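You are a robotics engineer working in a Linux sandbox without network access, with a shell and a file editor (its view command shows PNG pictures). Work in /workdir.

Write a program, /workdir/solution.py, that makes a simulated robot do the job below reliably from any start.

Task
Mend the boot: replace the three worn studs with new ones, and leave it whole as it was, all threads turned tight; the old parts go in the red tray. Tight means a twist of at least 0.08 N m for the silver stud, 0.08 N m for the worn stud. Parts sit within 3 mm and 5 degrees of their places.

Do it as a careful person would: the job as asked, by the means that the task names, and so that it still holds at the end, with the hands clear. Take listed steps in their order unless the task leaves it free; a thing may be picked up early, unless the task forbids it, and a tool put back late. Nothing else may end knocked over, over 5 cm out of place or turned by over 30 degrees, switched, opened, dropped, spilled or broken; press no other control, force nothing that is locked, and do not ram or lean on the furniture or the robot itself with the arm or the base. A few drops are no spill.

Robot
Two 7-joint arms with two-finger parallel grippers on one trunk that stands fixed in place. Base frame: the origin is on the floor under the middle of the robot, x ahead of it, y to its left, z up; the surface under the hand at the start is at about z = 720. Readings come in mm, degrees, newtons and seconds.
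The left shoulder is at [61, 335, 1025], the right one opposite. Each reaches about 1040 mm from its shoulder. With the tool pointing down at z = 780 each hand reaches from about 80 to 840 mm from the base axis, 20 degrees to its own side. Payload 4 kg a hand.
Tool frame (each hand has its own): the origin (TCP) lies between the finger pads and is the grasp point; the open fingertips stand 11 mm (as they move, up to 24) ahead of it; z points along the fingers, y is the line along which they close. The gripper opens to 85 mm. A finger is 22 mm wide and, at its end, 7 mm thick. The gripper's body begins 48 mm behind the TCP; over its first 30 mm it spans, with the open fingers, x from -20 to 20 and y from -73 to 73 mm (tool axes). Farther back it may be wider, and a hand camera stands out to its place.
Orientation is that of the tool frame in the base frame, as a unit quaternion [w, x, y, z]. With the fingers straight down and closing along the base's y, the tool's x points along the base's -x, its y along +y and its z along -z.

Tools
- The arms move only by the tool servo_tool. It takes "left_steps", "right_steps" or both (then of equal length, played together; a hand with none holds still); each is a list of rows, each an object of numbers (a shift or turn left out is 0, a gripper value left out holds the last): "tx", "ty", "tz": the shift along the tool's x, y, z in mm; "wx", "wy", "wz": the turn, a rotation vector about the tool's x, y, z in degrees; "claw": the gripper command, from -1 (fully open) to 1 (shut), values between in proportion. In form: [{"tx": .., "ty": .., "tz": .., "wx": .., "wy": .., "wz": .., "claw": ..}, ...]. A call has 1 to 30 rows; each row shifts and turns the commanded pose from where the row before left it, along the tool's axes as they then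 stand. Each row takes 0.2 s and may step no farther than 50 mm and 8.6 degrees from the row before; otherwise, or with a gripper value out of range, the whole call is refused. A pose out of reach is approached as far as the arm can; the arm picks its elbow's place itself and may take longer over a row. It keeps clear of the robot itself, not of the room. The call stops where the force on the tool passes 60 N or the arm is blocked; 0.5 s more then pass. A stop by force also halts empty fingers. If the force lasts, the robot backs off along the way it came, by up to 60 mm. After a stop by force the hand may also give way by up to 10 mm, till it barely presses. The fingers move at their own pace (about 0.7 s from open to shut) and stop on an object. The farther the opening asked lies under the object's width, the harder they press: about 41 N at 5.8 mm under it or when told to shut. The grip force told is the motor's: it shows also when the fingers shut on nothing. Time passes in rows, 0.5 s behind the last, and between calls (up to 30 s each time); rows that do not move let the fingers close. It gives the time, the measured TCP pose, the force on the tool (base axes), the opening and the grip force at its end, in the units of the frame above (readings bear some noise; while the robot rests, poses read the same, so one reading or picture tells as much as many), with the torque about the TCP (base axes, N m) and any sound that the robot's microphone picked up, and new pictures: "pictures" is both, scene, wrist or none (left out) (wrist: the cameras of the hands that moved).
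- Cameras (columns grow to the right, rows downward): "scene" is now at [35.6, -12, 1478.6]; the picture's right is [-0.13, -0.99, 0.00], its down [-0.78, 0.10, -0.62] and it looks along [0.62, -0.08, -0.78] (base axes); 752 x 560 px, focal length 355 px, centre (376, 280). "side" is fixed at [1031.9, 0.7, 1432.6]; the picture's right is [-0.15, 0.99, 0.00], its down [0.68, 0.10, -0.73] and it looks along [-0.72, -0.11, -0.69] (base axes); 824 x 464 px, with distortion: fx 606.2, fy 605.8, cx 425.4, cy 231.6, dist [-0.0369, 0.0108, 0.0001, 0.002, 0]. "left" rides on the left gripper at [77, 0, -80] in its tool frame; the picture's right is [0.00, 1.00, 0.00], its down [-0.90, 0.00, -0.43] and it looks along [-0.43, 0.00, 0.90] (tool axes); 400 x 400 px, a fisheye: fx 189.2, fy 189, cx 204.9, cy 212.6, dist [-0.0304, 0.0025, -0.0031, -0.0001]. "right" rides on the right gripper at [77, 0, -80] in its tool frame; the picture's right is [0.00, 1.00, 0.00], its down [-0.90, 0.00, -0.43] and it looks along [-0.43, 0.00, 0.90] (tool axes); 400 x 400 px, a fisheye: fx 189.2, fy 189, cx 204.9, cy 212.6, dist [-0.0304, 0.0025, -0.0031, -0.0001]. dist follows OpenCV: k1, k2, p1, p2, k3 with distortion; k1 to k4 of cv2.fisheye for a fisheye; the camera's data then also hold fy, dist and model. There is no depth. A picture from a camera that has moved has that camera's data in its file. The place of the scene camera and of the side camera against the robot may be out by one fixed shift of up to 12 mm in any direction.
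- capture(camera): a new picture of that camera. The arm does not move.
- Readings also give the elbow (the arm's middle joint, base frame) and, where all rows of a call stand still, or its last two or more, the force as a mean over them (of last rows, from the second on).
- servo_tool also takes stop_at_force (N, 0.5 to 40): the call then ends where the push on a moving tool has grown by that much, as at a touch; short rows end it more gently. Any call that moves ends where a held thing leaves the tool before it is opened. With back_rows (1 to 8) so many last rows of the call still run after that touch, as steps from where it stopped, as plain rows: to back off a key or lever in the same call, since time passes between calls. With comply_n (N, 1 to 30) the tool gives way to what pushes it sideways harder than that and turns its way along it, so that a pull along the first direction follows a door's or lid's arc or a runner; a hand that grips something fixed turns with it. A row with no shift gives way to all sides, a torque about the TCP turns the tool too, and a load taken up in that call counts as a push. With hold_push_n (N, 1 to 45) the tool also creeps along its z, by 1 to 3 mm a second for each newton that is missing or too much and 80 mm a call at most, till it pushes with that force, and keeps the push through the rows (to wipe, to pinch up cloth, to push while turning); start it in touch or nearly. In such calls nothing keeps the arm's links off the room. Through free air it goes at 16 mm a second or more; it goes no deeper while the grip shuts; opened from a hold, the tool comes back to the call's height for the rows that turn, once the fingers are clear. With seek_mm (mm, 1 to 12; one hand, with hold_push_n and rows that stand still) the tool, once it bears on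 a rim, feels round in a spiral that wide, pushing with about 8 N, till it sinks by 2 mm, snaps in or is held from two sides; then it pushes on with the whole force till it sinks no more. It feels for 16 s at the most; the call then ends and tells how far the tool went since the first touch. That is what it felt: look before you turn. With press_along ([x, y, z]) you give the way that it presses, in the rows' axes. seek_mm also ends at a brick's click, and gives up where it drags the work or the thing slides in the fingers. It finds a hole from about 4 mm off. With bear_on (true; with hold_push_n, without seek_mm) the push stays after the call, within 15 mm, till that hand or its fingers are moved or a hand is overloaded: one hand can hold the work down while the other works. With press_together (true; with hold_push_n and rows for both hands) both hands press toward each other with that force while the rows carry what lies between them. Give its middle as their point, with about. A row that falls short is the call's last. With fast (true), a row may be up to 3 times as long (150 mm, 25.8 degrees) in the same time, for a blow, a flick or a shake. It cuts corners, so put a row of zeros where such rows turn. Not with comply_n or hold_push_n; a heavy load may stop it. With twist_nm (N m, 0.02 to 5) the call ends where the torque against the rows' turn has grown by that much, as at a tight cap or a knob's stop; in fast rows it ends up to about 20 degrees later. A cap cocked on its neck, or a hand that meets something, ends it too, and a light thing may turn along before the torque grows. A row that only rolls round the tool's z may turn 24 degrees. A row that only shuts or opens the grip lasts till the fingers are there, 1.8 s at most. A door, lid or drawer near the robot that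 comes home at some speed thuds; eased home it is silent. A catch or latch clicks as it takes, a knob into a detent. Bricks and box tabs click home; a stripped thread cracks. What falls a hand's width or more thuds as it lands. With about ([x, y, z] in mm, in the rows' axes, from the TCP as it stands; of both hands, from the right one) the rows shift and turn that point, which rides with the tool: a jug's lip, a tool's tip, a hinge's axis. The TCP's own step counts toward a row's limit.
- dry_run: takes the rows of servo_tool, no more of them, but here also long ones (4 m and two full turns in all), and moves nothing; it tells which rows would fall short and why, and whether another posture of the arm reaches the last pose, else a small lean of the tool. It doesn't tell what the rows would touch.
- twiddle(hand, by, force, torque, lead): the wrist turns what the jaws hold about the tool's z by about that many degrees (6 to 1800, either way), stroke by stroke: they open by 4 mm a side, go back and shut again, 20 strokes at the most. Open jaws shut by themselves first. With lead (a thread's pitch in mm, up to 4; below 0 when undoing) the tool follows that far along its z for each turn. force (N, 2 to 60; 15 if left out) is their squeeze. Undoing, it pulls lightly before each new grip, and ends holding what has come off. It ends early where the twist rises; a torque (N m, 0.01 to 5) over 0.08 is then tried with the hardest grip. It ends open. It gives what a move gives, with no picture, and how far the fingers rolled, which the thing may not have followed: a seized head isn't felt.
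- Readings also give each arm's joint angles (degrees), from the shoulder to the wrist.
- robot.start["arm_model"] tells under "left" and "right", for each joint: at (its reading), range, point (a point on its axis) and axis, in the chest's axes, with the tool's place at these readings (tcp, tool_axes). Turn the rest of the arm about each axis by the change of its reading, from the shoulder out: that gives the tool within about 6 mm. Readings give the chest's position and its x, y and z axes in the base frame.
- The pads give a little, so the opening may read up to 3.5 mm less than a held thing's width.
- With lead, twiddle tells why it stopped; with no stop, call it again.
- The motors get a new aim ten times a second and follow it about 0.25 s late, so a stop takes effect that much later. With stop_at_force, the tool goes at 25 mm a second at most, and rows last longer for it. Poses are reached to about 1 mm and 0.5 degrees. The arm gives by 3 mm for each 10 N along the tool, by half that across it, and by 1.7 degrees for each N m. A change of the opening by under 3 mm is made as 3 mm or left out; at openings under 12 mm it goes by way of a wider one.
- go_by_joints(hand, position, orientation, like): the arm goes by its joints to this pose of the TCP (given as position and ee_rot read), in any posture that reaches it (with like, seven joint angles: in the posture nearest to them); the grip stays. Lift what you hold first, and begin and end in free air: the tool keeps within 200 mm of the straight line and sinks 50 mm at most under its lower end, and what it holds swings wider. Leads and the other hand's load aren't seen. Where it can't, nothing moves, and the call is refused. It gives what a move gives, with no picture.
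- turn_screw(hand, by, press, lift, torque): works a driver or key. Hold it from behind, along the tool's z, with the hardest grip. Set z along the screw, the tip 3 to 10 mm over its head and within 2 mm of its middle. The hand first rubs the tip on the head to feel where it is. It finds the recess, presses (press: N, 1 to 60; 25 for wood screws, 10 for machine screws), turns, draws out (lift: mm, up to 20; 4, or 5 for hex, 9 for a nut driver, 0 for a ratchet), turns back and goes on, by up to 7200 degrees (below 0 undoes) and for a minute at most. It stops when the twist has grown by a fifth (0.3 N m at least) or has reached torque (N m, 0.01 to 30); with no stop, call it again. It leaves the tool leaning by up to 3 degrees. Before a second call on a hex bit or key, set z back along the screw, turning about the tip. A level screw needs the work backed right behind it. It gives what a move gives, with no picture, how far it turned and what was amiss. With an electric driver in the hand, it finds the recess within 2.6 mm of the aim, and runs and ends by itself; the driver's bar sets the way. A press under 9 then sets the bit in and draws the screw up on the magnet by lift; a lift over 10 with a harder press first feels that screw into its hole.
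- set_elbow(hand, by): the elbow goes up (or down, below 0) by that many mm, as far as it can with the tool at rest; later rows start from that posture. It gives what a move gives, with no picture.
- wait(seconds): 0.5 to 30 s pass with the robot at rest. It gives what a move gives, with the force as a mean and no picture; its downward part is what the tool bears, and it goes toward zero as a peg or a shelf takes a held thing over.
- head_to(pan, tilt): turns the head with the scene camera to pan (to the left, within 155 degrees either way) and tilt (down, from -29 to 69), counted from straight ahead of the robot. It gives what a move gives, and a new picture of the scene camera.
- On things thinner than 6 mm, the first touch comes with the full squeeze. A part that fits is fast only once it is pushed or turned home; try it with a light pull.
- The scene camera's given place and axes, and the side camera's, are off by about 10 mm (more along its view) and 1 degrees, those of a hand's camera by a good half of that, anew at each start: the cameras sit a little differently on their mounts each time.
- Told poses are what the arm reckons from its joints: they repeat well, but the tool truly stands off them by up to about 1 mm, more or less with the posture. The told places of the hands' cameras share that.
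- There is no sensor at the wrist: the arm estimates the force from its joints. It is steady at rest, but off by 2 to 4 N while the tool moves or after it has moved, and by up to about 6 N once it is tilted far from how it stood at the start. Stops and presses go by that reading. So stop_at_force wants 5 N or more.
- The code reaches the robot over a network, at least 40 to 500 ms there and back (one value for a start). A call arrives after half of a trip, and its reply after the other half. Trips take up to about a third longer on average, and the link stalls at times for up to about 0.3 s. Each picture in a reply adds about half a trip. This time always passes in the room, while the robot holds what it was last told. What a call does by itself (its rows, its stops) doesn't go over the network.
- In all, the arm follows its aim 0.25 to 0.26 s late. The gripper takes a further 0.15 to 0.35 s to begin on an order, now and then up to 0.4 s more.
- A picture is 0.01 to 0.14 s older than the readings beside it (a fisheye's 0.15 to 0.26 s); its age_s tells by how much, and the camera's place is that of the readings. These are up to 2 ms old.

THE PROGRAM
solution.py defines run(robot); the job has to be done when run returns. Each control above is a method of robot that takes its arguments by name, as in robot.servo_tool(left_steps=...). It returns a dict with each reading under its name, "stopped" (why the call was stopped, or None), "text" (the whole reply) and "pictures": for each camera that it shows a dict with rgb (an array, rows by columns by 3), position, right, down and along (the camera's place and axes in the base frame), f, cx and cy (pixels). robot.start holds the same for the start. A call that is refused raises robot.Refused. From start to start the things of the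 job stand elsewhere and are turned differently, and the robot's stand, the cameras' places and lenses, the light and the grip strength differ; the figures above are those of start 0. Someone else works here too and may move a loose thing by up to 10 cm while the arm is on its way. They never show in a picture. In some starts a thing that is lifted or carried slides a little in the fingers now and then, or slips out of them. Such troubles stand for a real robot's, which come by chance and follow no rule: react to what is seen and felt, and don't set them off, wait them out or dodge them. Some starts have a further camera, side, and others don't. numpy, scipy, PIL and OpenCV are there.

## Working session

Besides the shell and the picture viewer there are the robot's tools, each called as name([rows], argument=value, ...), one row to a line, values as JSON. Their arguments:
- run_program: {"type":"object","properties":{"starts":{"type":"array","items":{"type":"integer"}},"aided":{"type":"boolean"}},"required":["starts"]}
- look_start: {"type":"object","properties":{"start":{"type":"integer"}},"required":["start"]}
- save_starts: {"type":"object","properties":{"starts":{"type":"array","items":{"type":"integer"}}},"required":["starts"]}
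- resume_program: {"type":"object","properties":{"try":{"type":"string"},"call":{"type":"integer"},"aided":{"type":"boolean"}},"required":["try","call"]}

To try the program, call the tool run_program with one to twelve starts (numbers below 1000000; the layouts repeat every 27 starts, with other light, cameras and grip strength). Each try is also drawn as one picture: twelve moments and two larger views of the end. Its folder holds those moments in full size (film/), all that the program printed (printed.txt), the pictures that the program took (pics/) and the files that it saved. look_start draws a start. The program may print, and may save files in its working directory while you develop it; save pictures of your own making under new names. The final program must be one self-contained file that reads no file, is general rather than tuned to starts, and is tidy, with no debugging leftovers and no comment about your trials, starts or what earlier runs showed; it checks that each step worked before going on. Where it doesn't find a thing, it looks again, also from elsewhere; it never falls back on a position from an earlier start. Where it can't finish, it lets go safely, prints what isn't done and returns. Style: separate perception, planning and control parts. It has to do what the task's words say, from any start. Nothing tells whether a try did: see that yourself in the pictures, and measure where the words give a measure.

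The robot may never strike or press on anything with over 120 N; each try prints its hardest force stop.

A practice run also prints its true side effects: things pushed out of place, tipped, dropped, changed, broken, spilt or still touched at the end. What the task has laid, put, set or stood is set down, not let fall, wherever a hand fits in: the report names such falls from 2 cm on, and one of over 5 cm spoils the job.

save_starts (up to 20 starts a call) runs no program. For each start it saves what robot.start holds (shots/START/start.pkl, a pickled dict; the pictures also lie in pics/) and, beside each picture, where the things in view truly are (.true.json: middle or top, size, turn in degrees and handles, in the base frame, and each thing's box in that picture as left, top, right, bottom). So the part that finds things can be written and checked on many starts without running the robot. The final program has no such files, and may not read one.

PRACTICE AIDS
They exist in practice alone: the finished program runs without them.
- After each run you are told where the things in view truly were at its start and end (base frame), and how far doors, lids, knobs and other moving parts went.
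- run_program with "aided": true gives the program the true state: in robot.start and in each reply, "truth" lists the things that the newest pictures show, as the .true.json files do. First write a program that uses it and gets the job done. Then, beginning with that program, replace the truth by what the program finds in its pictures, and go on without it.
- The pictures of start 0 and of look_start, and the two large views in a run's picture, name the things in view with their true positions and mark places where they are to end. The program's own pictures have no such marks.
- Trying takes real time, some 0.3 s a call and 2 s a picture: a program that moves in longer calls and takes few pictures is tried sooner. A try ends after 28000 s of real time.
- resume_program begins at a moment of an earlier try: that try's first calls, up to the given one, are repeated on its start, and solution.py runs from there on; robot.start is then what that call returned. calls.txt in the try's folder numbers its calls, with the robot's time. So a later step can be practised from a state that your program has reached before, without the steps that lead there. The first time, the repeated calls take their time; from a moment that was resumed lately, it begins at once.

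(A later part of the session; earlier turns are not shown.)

```bash
cd /workdir && cat src/00_head.py src/10_geometry.py src/20_view.py
```

```text
"""Mend the boot: change its three worn studs for new ones.

The new studs lie about on their sides. Each is laid on the drilled block, taken from there with a leaning
hand and stood in one of the block's holes, where it can be gripped from above and screwed into the boot.

Parts of this file: measures, geometry, perception, planning, control, and the job itself.
Lengths are in mm, angles in degrees, forces in N; places are in the robot's base frame unless said otherwise.
"""
import functools
import itertools
import math
from collections import Counter
from dataclasses import dataclass, field, replace

import cv2
import numpy as np
from scipy import ndimage
from scipy.optimize import least_squares, minimize
from scipy.spatial.transform import Rotation

# ======================================================================================================
# Measures of the things and of the robot
# ======================================================================================================

TABLE_ABOUT = 720.0                       # the true height is measured on the block
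BOARD_TOP, PLATE_TOP, BLOCK_TOP, SOLE_TOP = 9.0, 17.0, 21.0, 132.0      # above the table

# In the boot's frame: x runs from heel to toe, z is up.
SOLE_WIDTHS = np.array([                  # x, least y, greatest y
    (-144, -9, 7), (-135, -23, 21), (-115, -33, 31), (-90, -35, 33), (-60, -34.5, 29.5), (-20, -36, 24),
    (0, -39, 27), (30, -47, 39), (50, -49.5, 45.5), (80, -46, 46), (100, -39.5, 43), (120, -29, 33),
    (143, -12, 16)])
SOLE = np.vstack([SOLE_WIDTHS[:, [0, 1]], SOLE_WIDTHS[::-1, [0, 2]]])
SOCKETS = np.array([(92, -24.5), (92, 27.5), (35, -31.5), (35, 27.5), (-108, -21), (-108, 21)])
STRIPE = (-37.0, -4.0, 42.7, 8.0)         # boxes: middle x, middle y, half length, half width
PLATE = (0.0, 0.0, 121.0, 52.0)
BLOCK_FROM_BOOT = (150.0, -150.5)         # about; the boot's stand is loose on the board

# In the block's frame.
BLOCK = (0.0, 0.0, 75.0, 45.0)
BOARD = (-150.0, 100.0, 260.0, 165.0)
HOLES = np.array([(x, y, 0.0) for y in (-25, 25) for x in (-50, 0, 50)])

TRAY_HALF = (60.0, 45.0)
TRAY_RIM, TRAY_FLOOR, TRAY_WALL = 22.0, 4.0, 4.0

# A stud's frame: the origin is under the middle of its hexagon, z runs to its tip, x across two flats.
FLATS, CORNERS, HEX_HEIGHT = 17.0, 19.6, 9.0
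PIN_LENGTH, PIN_RADIUS = 5.0, 2.2
CONE = {'new': (8.0, 7.0, 5.0), 'worn': (4.0, 7.3, 6.3)}      # length, radius at the hexagon, at the tip
THREAD_TURN = 1660.0                      # from the thread's mouth to the seat
WORN_STUDS = 3

UPPER_ARM, FOREARM, WRIST_TO_TCP = 420.8, 314.4, 309.5
REACH = 724.0                             # from shoulder to wrist, short of a straight arm
FINGERTIP, PAD_HALF = 24.0, 11.0
FULLY_OPEN = 85.0
CAMERA = (77.0, 0.0, -80.0)               # in tool axes


class Trouble(Exception):
    """A step did not work out."""
# ======================================================================================================
# Geometry
# ======================================================================================================

UP = np.array([0.0, 0.0, 1.0])


def length(vectors):
    return np.linalg.norm(vectors, axis=-1)


def unit(vectors):
    return vectors / (length(vectors)[..., None] + 1e-12)


def spin(vector):
    """The rotation matrix of a rotation vector."""
    return cv2.Rodrigues(np.radians(np.asarray(vector, float)))[0]


def spin_vector(matrix):
    return Rotation.from_matrix(matrix).as_rotvec(degrees=True)


def level(angle):
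    """The level unit vector with this azimuth."""
    return np.array([math.cos(math.radians(angle)), math.sin(math.radians(angle)), 0.0])


def azimuth(vector):
    return math.degrees(math.atan2(vector[1], vector[0]))


def angle_between(a, b):
    return math.degrees(math.acos(np.clip(unit(a) @ unit(b), -1, 1)))


def wrap(angle, period=360):
    return (angle + period / 2) % period - period / 2


def apart(a, b):
    """Distance seen from above."""
    return length(np.asarray(a)[..., :2] - np.asarray(b)[..., :2])


def at_height(points, z):
    points = np.asarray(points, float)[..., :2]
    return np.concatenate([points, np.full(points.shape[:-1] + (1,), float(z))], axis=-1)


def box(x, y, half_x, half_y):
    return np.array([(x - half_x, y - half_y), (x + half_x, y - half_y),
                     (x + half_x, y + half_y), (x - half_x, y + half_y)])


def ring(radius, count=12, start=0.0):
    return radius * np.array([level(start + 360 * i / count)[:2] for i in range(count)])


def grid(xs, ys):
    return np.stack(np.meshgrid(xs, ys), axis=-1).astype(float)


class Pose:
    """A frame: its origin p and its axes, the columns of R."""

    def __init__(self, p, R):
        self.p, self.R = np.array(p, float), np.array(R, float)

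    @classmethod
    def flat(cls, x, y, z, yaw):
        return cls((x, y, z), spin(yaw * UP))

    @property
    def yaw(self):
        return azimuth(self.R[:, 0])

    @property
    def z(self):
        return self.R[:, 2]

    def __call__(self, points):
        """From this frame into the base frame; points with two coordinates lie in its xy plane."""
        points = np.asarray(points, float)
        return self.p + points @ self.R[:, :points.shape[-1]].T

    def __mul__(self, other):
        return Pose(self(other.p), self.R @ other.R)

    def local(self, points):
        return (points - self.p) @ self.R

    def inverse(self):
        return Pose(-self.p @ self.R, self.R.T)

    def shifted(self, by):
        return Pose(self.p + by, self.R)

    def turned(self, vector, about=None):
        about = self.p if about is None else about
        turn = spin(vector)
        return Pose(about + turn @ (self.p - about), turn @ self.R)

    def step_to(self, other):
        """The shift and the turn that lead to another pose, along this one's axes."""
        return self.local(other.p), spin_vector(self.R.T @ other.R)


def pointing(facing, lean=0.0, side_lean=0.0):
    """Axes of a tool that points down with its camera toward `facing`; a lean above 0 lifts the camera."""
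    return spin(facing * UP) @ np.diag([1.0, -1.0, -1.0]) @ spin([0, lean, 0]) @ spin([side_lean, 0, 0])


def tool_with(point, at, R):
    """The tool pose with axes R that has `point` at the tool coordinates `at`."""
    return Pose(point - R @ np.asarray(at, float), R)


def swing_and_facing(R):
    """Splits tool axes into a swing away from straight down and the facing before that swing."""
    swing = unit(np.cross(-UP, R[:, 2])) * angle_between(-UP, R[:, 2])
    return swing, azimuth(spin(-swing) @ R[:, 0])
# ======================================================================================================
# Perception: pictures
# ======================================================================================================

class View:
    """A picture and the camera that took it.

    `mount` is the camera's error on its mount (a shift and a turn along its own axes); it is shared by
    all pictures of one camera. `tool` and `gap` tell where the gripper was, for a hand's camera.
    """

    def __init__(self, picture, mount=None, tool=None, gap=FULLY_OPEN):
        self.rgb = picture['rgb'].astype(np.float32)
        self.told = Pose(picture['position'], np.array([picture[k] for k in ('right', 'down', 'along')]).T)
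        self.focal = np.array([picture['f'], picture.get('fy', picture['f'])])
        self.centre = np.array([picture['cx'], picture['cy']])
        self.fisheye = picture['dist'] if picture.get('model') == 'fisheye' else None
        self.tool, self.gap = tool, gap
        self.remount(np.zeros(6) if mount is None else mount)

    def remount(self, mount):
        self.camera = self.told * Pose(mount[:3], spin(mount[3:]))
        self.derived = {}

    def project(self, points):
        seen = self.camera.local(points)
        across = length(seen[..., :2]) + 1e-9
        angle = np.arctan2(across, seen[..., 2])
        if self.fisheye is None:
            radius = np.tan(np.minimum(angle, 1.5))
        else:
            angle = np.minimum(angle, 1.5)
            radius = angle * np.polyval([*self.fisheye[::-1], 1], angle ** 2)
        return self.centre + self.focal * seen[..., :2] * (radius / across)[..., None]

    def sample(self, image, points):
        """The values of an image of this view where it shows the points."""
        return lookup(image, self.project(points))

    def layer(self, make):
        """An image derived from this one by `make`, computed once."""
        if make not in self.derived:
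            self.derived[make] = make(self)
        return self.derived[make]

    def shows(self, points):
        return self.sample(self.layer(open_part), points) > 0.99

    def pixel_size(self, point):
        return length(point - self.camera.p) / self.focal[0]


def lookup(image, pixels):
    flat = pixels.reshape(-1, 2).astype(np.float32)
    values = cv2.remap(image, np.resize(flat, (len(flat) // 512 + 1, 512, 2)), None, cv2.INTER_LINEAR)
    return values.reshape(-1, *image.shape[2:])[:len(flat)].reshape(pixels.shape[:-1] + image.shape[2:])


def open_part(view):
    """1 where the picture shows the room, 0 on its rim and on the gripper."""
    mask = np.zeros(view.rgb.shape[:2], np.uint8)
    mask[2:-2, 2:-2] = 1
    if view.fisheye is not None:
        rows, columns = np.indices(mask.shape)
        mask[np.hypot(columns - view.centre[0], rows - view.centre[1]) > view.focal[0] * 1.0] = 0
    if view.tool is not None:
        for part in gripper_parts(view.gap):
            outline = cv2.convexHull(view.project(view.tool(part)).round().astype(np.int32))
            cv2.fillConvexPoly(mask, outline, 0)
            cv2.polylines(mask, [outline], True, 0, 3)
    return mask.astype(np.float32)


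def gripper_parts(gap):
    """The corners of the convex pieces of the gripper, in tool axes: four below and four above."""
    half = gap / 2
    tip = FINGERTIP - 13 * max(0.0, (gap - 36) / (FULLY_OPEN - 36)) ** 2
    finger = [(tip, PAD_HALF, half, half + 7.5), (tip - 7, 12, half, half + 14), (tip - 38, 13, half, half + 15),
              (tip - 51, 20, min(half, 20), min(half + 32, 70)), (-66, 20, 10, max(65, min(half + 32, 73)))]
    body = [(-48, 20, 0, 40), (-66, 30, 0, 45), (-90, 36, 0, 42)]
    return [np.array([(x * half_x, side * y, z) for z, half_x, *ys in pair for y in ys for x in (-1, 1)])
            for sections in (finger, body) for pair in zip(sections, sections[1:]) for side in (-1, 1)]


def blur(image, sigma):
    return cv2.GaussianBlur(image, (0, 0), sigma)


def drawn(shape, pixels, value=1.0, onto=None):
    """A polygon filled into an image; its corners are given in pixels."""
    onto = np.zeros(shape, np.float32) if onto is None else onto
    return cv2.fillPoly(onto, [np.round(pixels * 16).astype(np.int32)], value, shift=4)
```

```bash
cd /workdir && cat src/22_boot.py src/24_stud.py src/26_search.py
```

```text
# ======================================================================================================
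# Perception: the boot, the block and the tray
# ======================================================================================================

def sole_pattern(yaw, cell):
    """How bright the sole and its surroundings look from above, and the part of that image which counts."""
    size = 2 * math.ceil(165 / cell) + 1

    def pixels(outline):
        return Pose.flat(0, 0, 0, yaw)(outline)[:, :2] / cell + size // 2

    pattern = drawn((size, size), pixels(SOLE))
    reach = 2 * round(16 / cell) + 1
    counts = cv2.dilate(pattern, cv2.getStructuringElement(cv2.MORPH_ELLIPSE, (reach, reach)))
    drawn(None, pixels(box(*STRIPE)), 0.4, pattern)
    for socket in SOCKETS:
        drawn(None, pixels(socket + ring(9)), 0.4, pattern)
    return blur(pattern, 0.7), counts


def match_sole(view, z, xs, ys, yaws):
    """The best match of the sole in one picture: (score, pose)."""
    cell = xs[1] - xs[0]
    margin = math.ceil(165 / cell)
    wide = [np.arange(-margin, len(values) + margin) * cell + values[0] for values in (xs, ys)]
    points = at_height(grid(*wide), z)
    shown = view.shows(points).astype(np.float32)
    blue = view.sample(view.rgb, points)[..., 2] * shown

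    def summed(image, kernel):
        return cv2.matchTemplate(image, kernel, cv2.TM_CCORR)

    best = (0.0, None)
    for yaw in yaws:
        pattern, counts = sole_pattern(yaw, cell)
        pattern *= counts
        area = summed(shown, counts) + 1
        sum_blue, sum_pattern = summed(blue, counts), summed(shown, pattern)
        together = summed(blue, pattern) - sum_blue * sum_pattern / area
        spread_blue = summed(blue ** 2, counts) - sum_blue ** 2 / area
        spread_pattern = summed(shown, pattern ** 2) - sum_pattern ** 2 / area
        score = together / np.sqrt((np.abs(spread_blue) + 100 * area) * (np.abs(spread_pattern) + 1))
        score *= np.sqrt(area / counts.sum())
        row, column = np.unravel_index(score.argmax(), score.shape)
        if score[row, column] > best[0]:
            best = (float(score[row, column]), Pose.flat(xs[column], ys[row], z, yaw))
    return best


def search_boot(view, z):
    """Searches one picture for the boot anywhere within reach: (score, pose of its sole)."""
    score, pose = match_sole(view, z, np.arange(300, 950, 6.0), np.arange(-750, 750, 6.0), range(0, 360, 8))
    for cell, turn in ((3.0, 2.0), (1.0, 0.5)):
        if pose is not None:
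            steps = np.arange(-3, 4)
            score, pose = match_sole(view, z, pose.p[0] + cell * steps, pose.p[1] + cell * steps, pose.yaw + turn * steps)
    return score, pose


def dark_dots(view):
    """By what share each pixel is darker than its surroundings."""
    red = view.rgb[..., 0]
    around = cv2.medianBlur(red.astype(np.uint8), 19).astype(np.float32)
    return blur(np.clip(1 - (red + 5) / (around + 5), 0, 1) * (around > 30), 0.8) * view.layer(open_part)


def dot_at(view, place, radius, least=0.25):
    """The middle of the dark dot of this radius nearest to a place, in pixels; None if there is none."""
    size = radius / view.pixel_size(place)
    half = math.ceil(3 * size + 3)
    column, row = view.project(place).round().astype(int)
    window = np.s_[max(row - half, 0):row + half + 1, max(column - half, 0):column + half + 1]
    dots = view.layer(dark_dots)[window]
    if dots.shape != (2 * half + 1, 2 * half + 1):
        return None
    offsets = grid(*[np.arange(-half, half + 1)] * 2)
    peak = np.unravel_index((dots * (length(offsets) < 2 * size + 1)).argmax(), dots.shape)
    labels, _ = ndimage.label(dots > 0.35 * dots[peak])
    blob = labels == labels[peak]
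    if (dots[peak] < least or blob.sum() > 2.2 * math.pi * (size + 1) ** 2
            or not view.layer(open_part)[window][ndimage.binary_dilation(blob)].all()):
        return None
    weights = np.clip(dots / dots[peak] - 0.35, 0, 0.25) * blob
    return (column, row) + (offsets * weights[..., None]).sum((0, 1)) / weights.sum()


def ray_hit(view, pixel, near):
    """The place at the height of `near`, and close to it, that shows at a pixel."""
    fit = least_squares(lambda xy: view.project(at_height(xy, near[2])) - pixel, near[:2])
    return at_height(fit.x, near[2])


def empty_socket(views, place):
    """The middle of the empty socket near a place, or None if the pictures show none."""
    dots = [(view, dot_at(view, place, 3.0, least=0.6)) for view in views]
    hits = [ray_hit(view, pixel, place) for view, pixel in dots if pixel is not None]
    return np.mean(hits, axis=0) if len(hits) == len(views) and np.ptp(hits, axis=0).max() < 3 else None


def holes_in(view, block, search=24):
    """The block's holes in one picture: (places on the block, pixels)."""
    shifts = at_height(grid(*[np.arange(-search, search + 1, 1.5)] * 2), 0).reshape(-1, 3)
    dots = cv2.dilate(view.layer(dark_dots), np.ones((3, 3)))
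    scores = view.sample(dots, block(HOLES) + shifts[:, None]).sum(1) - 0.005 * length(shifts)
    found = [(hole, dot_at(view, block(hole) + shifts[scores.argmax()], 2.5)) for hole in HOLES]
    found = [pair for pair in found if pair[1] is not None]
    return tuple(map(np.array, zip(*found))) if len(found) >= 3 else None


def fit_block(views, guess, mount=None):
    """The block's pose from its holes, and the mount error of the camera that saw them, unless that is given.

    The views are left with that mount error.
    """
    sightings = [(view, holes_in(view, guess)) for view in views]
    sightings = [(view, *holes) for view, holes in sightings if holes]
    if len(sightings) < (3 if mount is None else 1):
        raise Trouble("the block's holes are not to be seen")

    def unpack(values):
        return Pose.flat(*values[:2], guess.p[2], values[2]), values[3:] if mount is None else mount

    def misses(values):
        block, error = unpack(values)
        pixels = []
        for view, holes, seen in sightings:
            view.remount(error)
            pixels.append((view.project(block(holes)) - seen).ravel())
        return np.concatenate([*pixels, error * 0.3 / (6, 6, 6, 0.7, 0.7, 0.7)])

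    fit = least_squares(misses, [*guess.p[:2], guess.yaw, *np.zeros(6 if mount is None else 0)], loss='cauchy', f_scale=0.7)
    if np.median(np.abs(misses(fit.x)[:-6])) > 1.2:
        raise Trouble("the dots seen do not fit the block's holes")
    block, error = unpack(fit.x)
    for view in views:
        view.remount(error)
    return block, error
# ======================================================================================================
# Perception: studs
# ======================================================================================================

class Shape:
    """A stud's skin as patches (place, normal, area) and its edges as pieces (place, way, two normals)."""

    def __init__(self, kind):
        cone, wide, narrow = CONE[kind]
        self.top = HEX_HEIGHT + cone
        self.middle = np.array([0, 0, (self.top - PIN_LENGTH) / 2])
        patches, edges = [], []
        side = CORNERS / 2
        shares = (np.arange(6) + 0.5) / 6
        for angle in range(0, 360, 60):
            normal, along = level(angle), level(angle + 90)
            for share in shares:
                foot = FLATS / 2 * normal + (share - 0.5) * side * along
                patches += [(foot + z * HEX_HEIGHT * UP, normal, side * HEX_HEIGHT / 36) for z in shares]
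                edges += [(foot, along, normal, -UP), (foot + HEX_HEIGHT * UP, along, normal, UP),
                          (side * level(angle + 30) + share * HEX_HEIGHT * UP, UP, normal, level(angle + 60))]
        self.rounds = [(HEX_HEIGHT, self.top, wide, narrow), (0, -PIN_LENGTH, PIN_RADIUS, PIN_RADIUS)]
        for z0, z1, r0, r1 in self.rounds:
            count, end = round(3 * r0) + 2, np.sign(z1) * UP
            for out in at_height(ring(1, count), 0):
                normal = unit(out + (r0 - r1) / (z1 - z0) * UP)
                patches += [((r0 + s * (r1 - r0)) * out + (z0 + s * (z1 - z0)) * UP, normal,
                             math.pi * (r0 + r1) * abs(z1 - z0) / count / 6) for s in shares]
                for z, inner, outer in ((z0, r0, 8.9), (z1, 0, r1)):
                    steps = np.linspace(inner, outer, math.ceil((outer - inner) / 2) + 1)
                    patches += [((a + b) / 2 * out + z * UP, end, math.pi * (b * b - a * a) / count)
                                for a, b in zip(steps, steps[1:])]
                edges.append((r1 * out + z1 * UP, np.cross(UP, out), normal, end))
        self.places, self.normals, self.areas = map(np.array, zip(*patches))
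        self.edges = tuple(map(np.array, zip(*edges)))

    def outline(self, eye):
        """The pieces of edge, and of the round parts' sides, that an eye sees: (places, ways)."""
        places, ways, first, second = self.edges
        seen = np.maximum(((eye - places) * first).sum(1), ((eye - places) * second).sum(1)) > 0
        places, ways = [places[seen]], [ways[seen]]
        for (z0, z1, r0, r1), side in itertools.product(self.rounds, (-90, 90)):
            out = level(azimuth(eye) + side)
            start, end = r0 * out + z0 * UP, r1 * out + z1 * UP
            shares = np.arange(0.8, abs(z1 - z0), 1.5)[:, None] / abs(z1 - z0)
            places.append(start + shares * (end - start))
            ways.append(0 * shares + unit(end - start))
        places, ways = np.vstack(places), np.vstack(ways)
        seen = ~self.hidden(places, eye)
        return places[seen], ways[seen]

    @staticmethod
    def hidden(places, eye):
        """Which places lie behind the hexagon."""
        face = np.clip(places[:, 2], 0, HEX_HEIGHT)
        share = (face - places[:, 2]) / (eye[2] - places[:, 2] + 1e-9)
        return (share > 1e-6) & (length(places[:, :2] + share[:, None] * (eye - places)[:, :2]) < 9)


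SHAPES = {kind: Shape(kind) for kind in CONE}


@dataclass
class Stud:
    """A stud as it was seen; `pose` is None while only its place is known."""
    kind: str
    middle: np.ndarray
    pose: Pose = None
    score: float = 0.0

    @classmethod
    def at(cls, kind, pose, score=0.0):
        return cls(kind, pose(SHAPES[kind].middle), pose, score)

    @property
    def tilt(self):
        return angle_between(self.pose.z, UP)

    @property
    def heading(self):
        """The azimuth of its tip as it lies, or of a flat as it stands."""
        return azimuth(self.pose.R[:, 1]) - 90


def blueness(view):
    """Steel that mirrors the ceiling is bluer than wood, in any light."""
    return blur(np.log(view.rgb[..., 2] + 6) - np.log(view.rgb[..., 0] + 6), 0.6)


def darkness(view):
    return -blur(np.log(view.rgb.mean(2) + 6), 0.6)


def not_black(view):
    bright = blur(view.rgb.mean(2), 0.6)
    return np.clip((bright / np.percentile(bright[view.layer(open_part) > 0], 75) - 0.16) / 0.08, 0, 1)


def edge_field(view):
    """Edges as the cosine and sine of twice their normal's angle, scaled by their strength."""
    xx = xy = yy = 0
    for image, weight in ((view.layer(darkness), 1.0), (view.layer(blueness), 2.0)):
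        dx, dy = (cv2.Scharr(image, cv2.CV_32F, *order) * weight / 32 for order in ((1, 0), (0, 1)))
        xx, xy, yy = xx + dx * dx, xy + dx * dy, yy + dy * dy
    strength = np.sqrt(xx + yy) + 1e-6
    return np.dstack([xx - yy, 2 * xy]) * (view.layer(open_part) / strength / (strength + 0.08))[..., None]


class Evidence:
    """What one picture tells about a stud near a place.

    On wood a new stud shows by the faces that mirror the ceiling; a worn one, or any on the sole, is dark.
    """

    def __init__(self, view, kind, place, on_sole):
        self.view, self.shape, self.mirrors = view, SHAPES[kind], kind == 'new' and not on_sole
        image = view.layer(blueness if self.mirrors else darkness)

        def values(offsets):
            points = place + offsets.reshape(-1, 2) @ view.camera.R[:, :2].T
            return np.append(view.sample(image, points)[view.shows(points)], view.sample(image, place))

        ground = np.median(values(ring(22, 60)))
        contrast = max(np.percentile(values(grid(*[np.arange(-11, 12)] * 2)), 90 if self.mirrors else 70) - ground, 0.15)
        body = np.clip((image - ground) / contrast, 0, 1) * (view.layer(not_black) if self.mirrors else 1)
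        self.body = ((body - 0.45) * view.layer(open_part)).astype(np.float32)

    def score(self, pose, shifts=np.zeros((1, 3))):
        """How well a stud at this pose, moved by each of the shifts, explains the picture."""
        view, shape = self.view, self.shape
        eye = pose.local(view.camera.p)
        offsets = (view.project(pose.p + shifts) - view.project(pose.p))[:, None]
        toward = unit(eye - shape.places)
        facing = (toward * shape.normals).sum(1)
        weights = shape.areas * np.maximum(facing, 0) * ~shape.hidden(shape.places, eye)
        if self.mirrors:
            weights *= np.clip((2 * facing[:, None] * shape.normals - toward) @ pose.R[2] / 0.4 + 0.6, 0, 1)
        used = weights > 0.02
        body = lookup(self.body, view.project(pose(shape.places[used])) + offsets) @ weights[used]
        places, ways = shape.outline(eye)
        pixels = view.project(pose(places))
        steps = view.project(pose(places + 0.5 * ways)) - pixels
        doubled = 2 * np.arctan2(steps[:, 1], steps[:, 0])
        weights = -np.c_[np.cos(doubled), np.sin(doubled)] * length(steps)[:, None] * view.pixel_size(pose.p) * 3
        return (body + 1.5 * (lookup(view.layer(edge_field), pixels + offsets) * weights).sum((1, 2))) / 100


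def resting(kind, place, heading, tilt, ground, sunk=False):
    """The pose of a stud with its middle over a place, resting on the ground or sunk into a hole in it."""
    shape = SHAPES[kind]
    R = spin(heading * UP) @ spin([0, tilt, 0])
    lowest = 0 if sunk else (shape.edges[0] @ R[2]).min()
    return Pose(at_height(place[:2] - (R @ shape.middle)[:2], ground - lowest), R)


class StudFit:
    """Fits the pose of a stud near a place to pictures. With `sunk` it stands in a hole, `lift` short of its seat."""
    RESTING_TILTS = (91, 111, 35, 0, 180)

    def __init__(self, views, kind, place, bench, sunk=False, lift=0.0):
        self.kind, self.place, self.sunk = kind, place, sunk
        self.ground = bench.height_at(place) + lift
        self.evidence = [Evidence(view, kind, place, self.ground >= bench.boot.p[2]) for view in views]

    def search(self, reach=7.5):
        """The stud that best explains the pictures, of all the ways it may rest."""
        shifts = at_height(grid(*[np.arange(-reach, reach + 0.1, 1.5)] * 2), 0).reshape(-1, 3)
        guesses = []
        for tilt in (0,) if self.sunk else self.RESTING_TILTS:
            for heading in range(0, 60 if tilt % 180 == 0 else 360, 15):
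                pose = resting(self.kind, self.place, heading, tilt, self.ground, self.sunk)
                scores = sum(evidence.score(pose, shifts) for evidence in self.evidence)
                guesses.append((scores.max(), *(self.place + shifts[scores.argmax()])[:2], heading, tilt))
        return max((self.polish(*guess[1:]) for guess in sorted(guesses)[-3:]), key=lambda stud: stud.score)

    def follow(self, stud):
        """The stud as it lies now, given that it has kept its tilt and has hardly moved."""
        return self.polish(*stud.middle[:2], stud.heading, stud.tilt, keep_tilt=True)

    def polish(self, x, y, heading, tilt, keep_tilt=False):
        def pose_of(values):
            dx, dy, turn, tip, lift = np.r_[values, 0, 0][:5]
            return resting(self.kind, np.array([x + dx, y + dy]), heading + 6 * turn, tilt + 6 * tip,
                           self.ground + lift, self.sunk)

        def cost(values):
            pose = pose_of(values)
            straying = 0.02 * (values[3:] ** 2).sum() + max(length(values[:2]) - 4, 0)
            return straying - np.mean([evidence.score(pose)[0] for evidence in self.evidence])

        count = 3 if keep_tilt or tilt % 180 == 0 else 5
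        simplex = np.vstack([np.zeros(count), np.eye(count)]) - 0.15
        best = minimize(cost, simplex[0], method='Nelder-Mead', options=dict(initial_simplex=simplex, xatol=0.08, fatol=0.002))
        return Stud.at(self.kind, pose_of(best.x), -best.fun)


def fit_loose_stud(views, kind, place, bench):
    """The stud that lies near a place, or stands in one of the block's holes there."""
    stud = StudFit(views, kind, place, bench).search(9)
    hole = min(bench.block(HOLES), key=lambda hole: apart(hole, stud.middle))
    if apart(hole, stud.middle) < 9:
        sunk = StudFit(views, kind, hole + 6 * UP, bench, sunk=True).search(1.5)
        if apart(hole, sunk.middle) < 2.5 and sunk.score > stud.score - 0.1:
            return Stud.at(kind, Pose(hole, sunk.pose.R), sunk.score)
    return stud


def fit_seated_stud(views, kind, socket, bench, reach):
    """The stud that stands in a socket, at any depth of its thread."""
    return max((StudFit(views, kind, socket + (5 + lift) * UP, bench, sunk=True, lift=lift).search(reach)
                for lift in (0, 2.3, 4.6)), key=lambda stud: stud.score)
# ======================================================================================================
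# Perception: searching the bench
# ======================================================================================================

def redness(view):
    image = blur(np.log(view.rgb[..., 0] + 6) - np.log(view.rgb[..., 1] + 6), 0.6)
    return image - np.median(image[view.layer(open_part) > 0])


def small_spots(image):
    disc = cv2.getStructuringElement(cv2.MORPH_ELLIPSE, (17, 17))
    return blur(cv2.morphologyEx(blur(image, 1.0), cv2.MORPH_TOPHAT, disc), 1.5)


def grey_spots(view):
    return small_spots(view.layer(blueness)) * cv2.erode(view.layer(not_black), np.ones((3, 3)))


def dark_spots(view):
    return small_spots(view.layer(darkness))


def past_boot(view, boot, points):
    """Which points the view shows without the boot in between."""
    sole = drawn((200, 400), SOLE * (1.04, 1.15) + (200, 100))
    free = view.shows(points)
    for z in boot.p[2] - np.array([0, 40, 80]):
        share = np.maximum((z - points[..., 2:]) / (view.camera.p[2] - points[..., 2:]), 0)
        crossing = boot.local(points + share * (view.camera.p - points))[..., :2] + (200, 100)
        free &= (lookup(sole, crossing) < 0.5) | (share[..., 0] == 0)
    return free


def bench_grid(bench, cell, border):
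    """Places on and round the board, in rows and columns along the block's axes."""
    x, y, half_x, half_y = BOARD
    return bench.block(grid(np.arange(x - half_x - border, x + half_x + border, cell),
                            np.arange(y - half_y - border, y + half_y + border, cell)))


def spot_studs(views, bench, kind):
    """Places where a loose stud of this kind may lie, the likeliest first: (strength, place)."""
    cell = 3.0
    places = bench_grid(bench, cell, 260)
    heights = np.full(places.shape[:2], bench.table, np.float32)
    for outline, top in bench.surfaces():
        drawn(None, (bench.block.local(outline) - bench.block.local(places[0, 0]))[:, :2] / cell, top, heights)
    places[..., 2] = heights + 11
    dark = (heights > bench.boot.p[2] - 1) | (kind == 'worn')
    total = weight = 0
    for view in views:
        weights = past_boot(view, bench.boot, places) * (1.6 / view.pixel_size(places)).clip(max=1.2) ** 4
        total += weights * np.where(dark, 0.4 * view.sample(view.layer(dark_spots), places),
                                    view.sample(view.layer(grey_spots), places))
        weight += weights
    strength = total / (weight + 0.25)
    peaks = (strength == ndimage.maximum_filter(strength, 9)) & (strength > 0.05)
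    spots = [(value * bench.likelihood(place), place - 2.5 * UP) for value, place in zip(strength[peaks], places[peaks])]
    return sorted(spots, key=lambda spot: -spot[0])


def find_studs(views, bench, kind, white, count=8):
    """The loose studs of this kind that the pictures may show, the likeliest first."""
    found = []
    for strength, place in spot_studs(views, bench, kind)[:count]:
        clear = [view for view in views if past_boot(view, bench.boot, place + at_height(ring(10, 6), 0)).all()]
        if clear and strength > 0.02:
            nearest = sorted(clear, key=lambda view: view.pixel_size(place))[:3]
            stud = StudFit(nearest, kind, place, bench).search(4.5)
            if stud.score > 0.5 and kind_by_colour(nearest, stud, white) == kind:
                found.append((strength * min(stud.score, 1.2), stud))
    return [stud for _, stud in sorted(found, key=lambda pair: -pair[0])]


def sole_white(views, boot):
    """The blueness that white has in this camera's pictures."""
    bare = boot(np.vstack([grid(np.arange(50, 80, 5), np.arange(-12, 13, 6)).reshape(-1, 2),
                           grid(np.arange(-130, -85, 5), [-3, 3]).reshape(-1, 2)]))
    return np.median(np.concatenate([view.sample(view.layer(blueness), bare)[view.shows(bare)] for view in views]))


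def kind_by_colour(views, stud, white):
    """'new' for a grey thing, 'worn' for a brown one and None for any other, going by its bluest part."""
    values = []
    for view in views:
        points = stud.middle + np.vstack([ring(radius) for radius in (2, 3.5, 5, 6)]) @ view.camera.R[:, :2].T
        lit = view.sample(view.layer(not_black), points) > 0.5
        values.append(np.percentile(view.sample(view.layer(blueness), points[lit] if lit.sum() > 10 else points), 80))
    blue = max(values) - white
    return 'new' if -0.18 < blue < 0.2 else 'worn' if -0.45 < blue <= -0.18 else None


def find_tray(views, bench):
    """The pose of the red tray's underside, or None if the pictures do not show all of it."""
    cell = 1.5
    places = at_height(bench_grid(bench, cell, 150), bench.table + BOARD_TOP + TRAY_RIM)
    red = seen = 0
    for view in views:
        weights = past_boot(view, bench.boot, places) / view.pixel_size(places) ** 4
        red += weights * (view.sample(view.layer(redness), places) > 0.35)
        seen += weights
    labels, count = ndimage.label(ndimage.binary_opening(ndimage.binary_fill_holes(red > 0.8 * seen), iterations=2))
    for label in range(1, count + 1):
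        middle, size, yaw = cv2.minAreaRect(places[labels == label][:, :2].astype(np.float32))
        excess = np.sort(size)[::-1] - 2 * np.array(TRAY_HALF)
        if -9 < excess.min() and excess.max() < 18:
            return Pose.flat(*middle, bench.height_under_tray(middle), yaw + 90 * (size[1] > size[0]))
    return None


def tray_contents(view, tray):
    """The places of the things that lie in the tray, or None if the tray is not where it was."""
    cell = 1.0
    places = tray(at_height(grid(*[np.arange(-half + 8, half - 7, cell) for half in TRAY_HALF]), TRAY_FLOOR + 8))
    shown, red = view.shows(places), view.sample(view.layer(redness), places)
    if shown.mean() < 0.25 or (red[shown] > 0.25).mean() < 0.6:
        return None
    things = ndimage.binary_opening(shown & (red < 0.5 * np.median(red[shown])), iterations=3)
    labels, count = ndimage.label(things)
    found = []
    for label in range(1, count + 1):
        blob = places[labels == label]
        blob = blob[np.argsort(blob @ np.linalg.svd(blob - blob.mean(0), full_matrices=False)[2][0])]
        found += [part.mean(0) for part in np.array_split(blob, max(1, round(len(blob) * cell ** 2 / 330)))]
    return found


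def brownness(views, boot, white):
    """For each socket, how much browner than the sole the stud in it looks."""
    total = weight = 0
    studs = boot(SOCKETS)[:, None] + at_height(ring(3.5, 8), 11)
    for view in views:
        from_above = view.camera.p[2] > boot.p[2] + 150
        weights = from_above * view.shows(studs).all(1) / view.pixel_size(studs[:, 0]) ** 2
        total += weights * (white - view.sample(view.layer(blueness), studs).mean(1))
        weight += weights
    return total / (weight + 1e-6)
```

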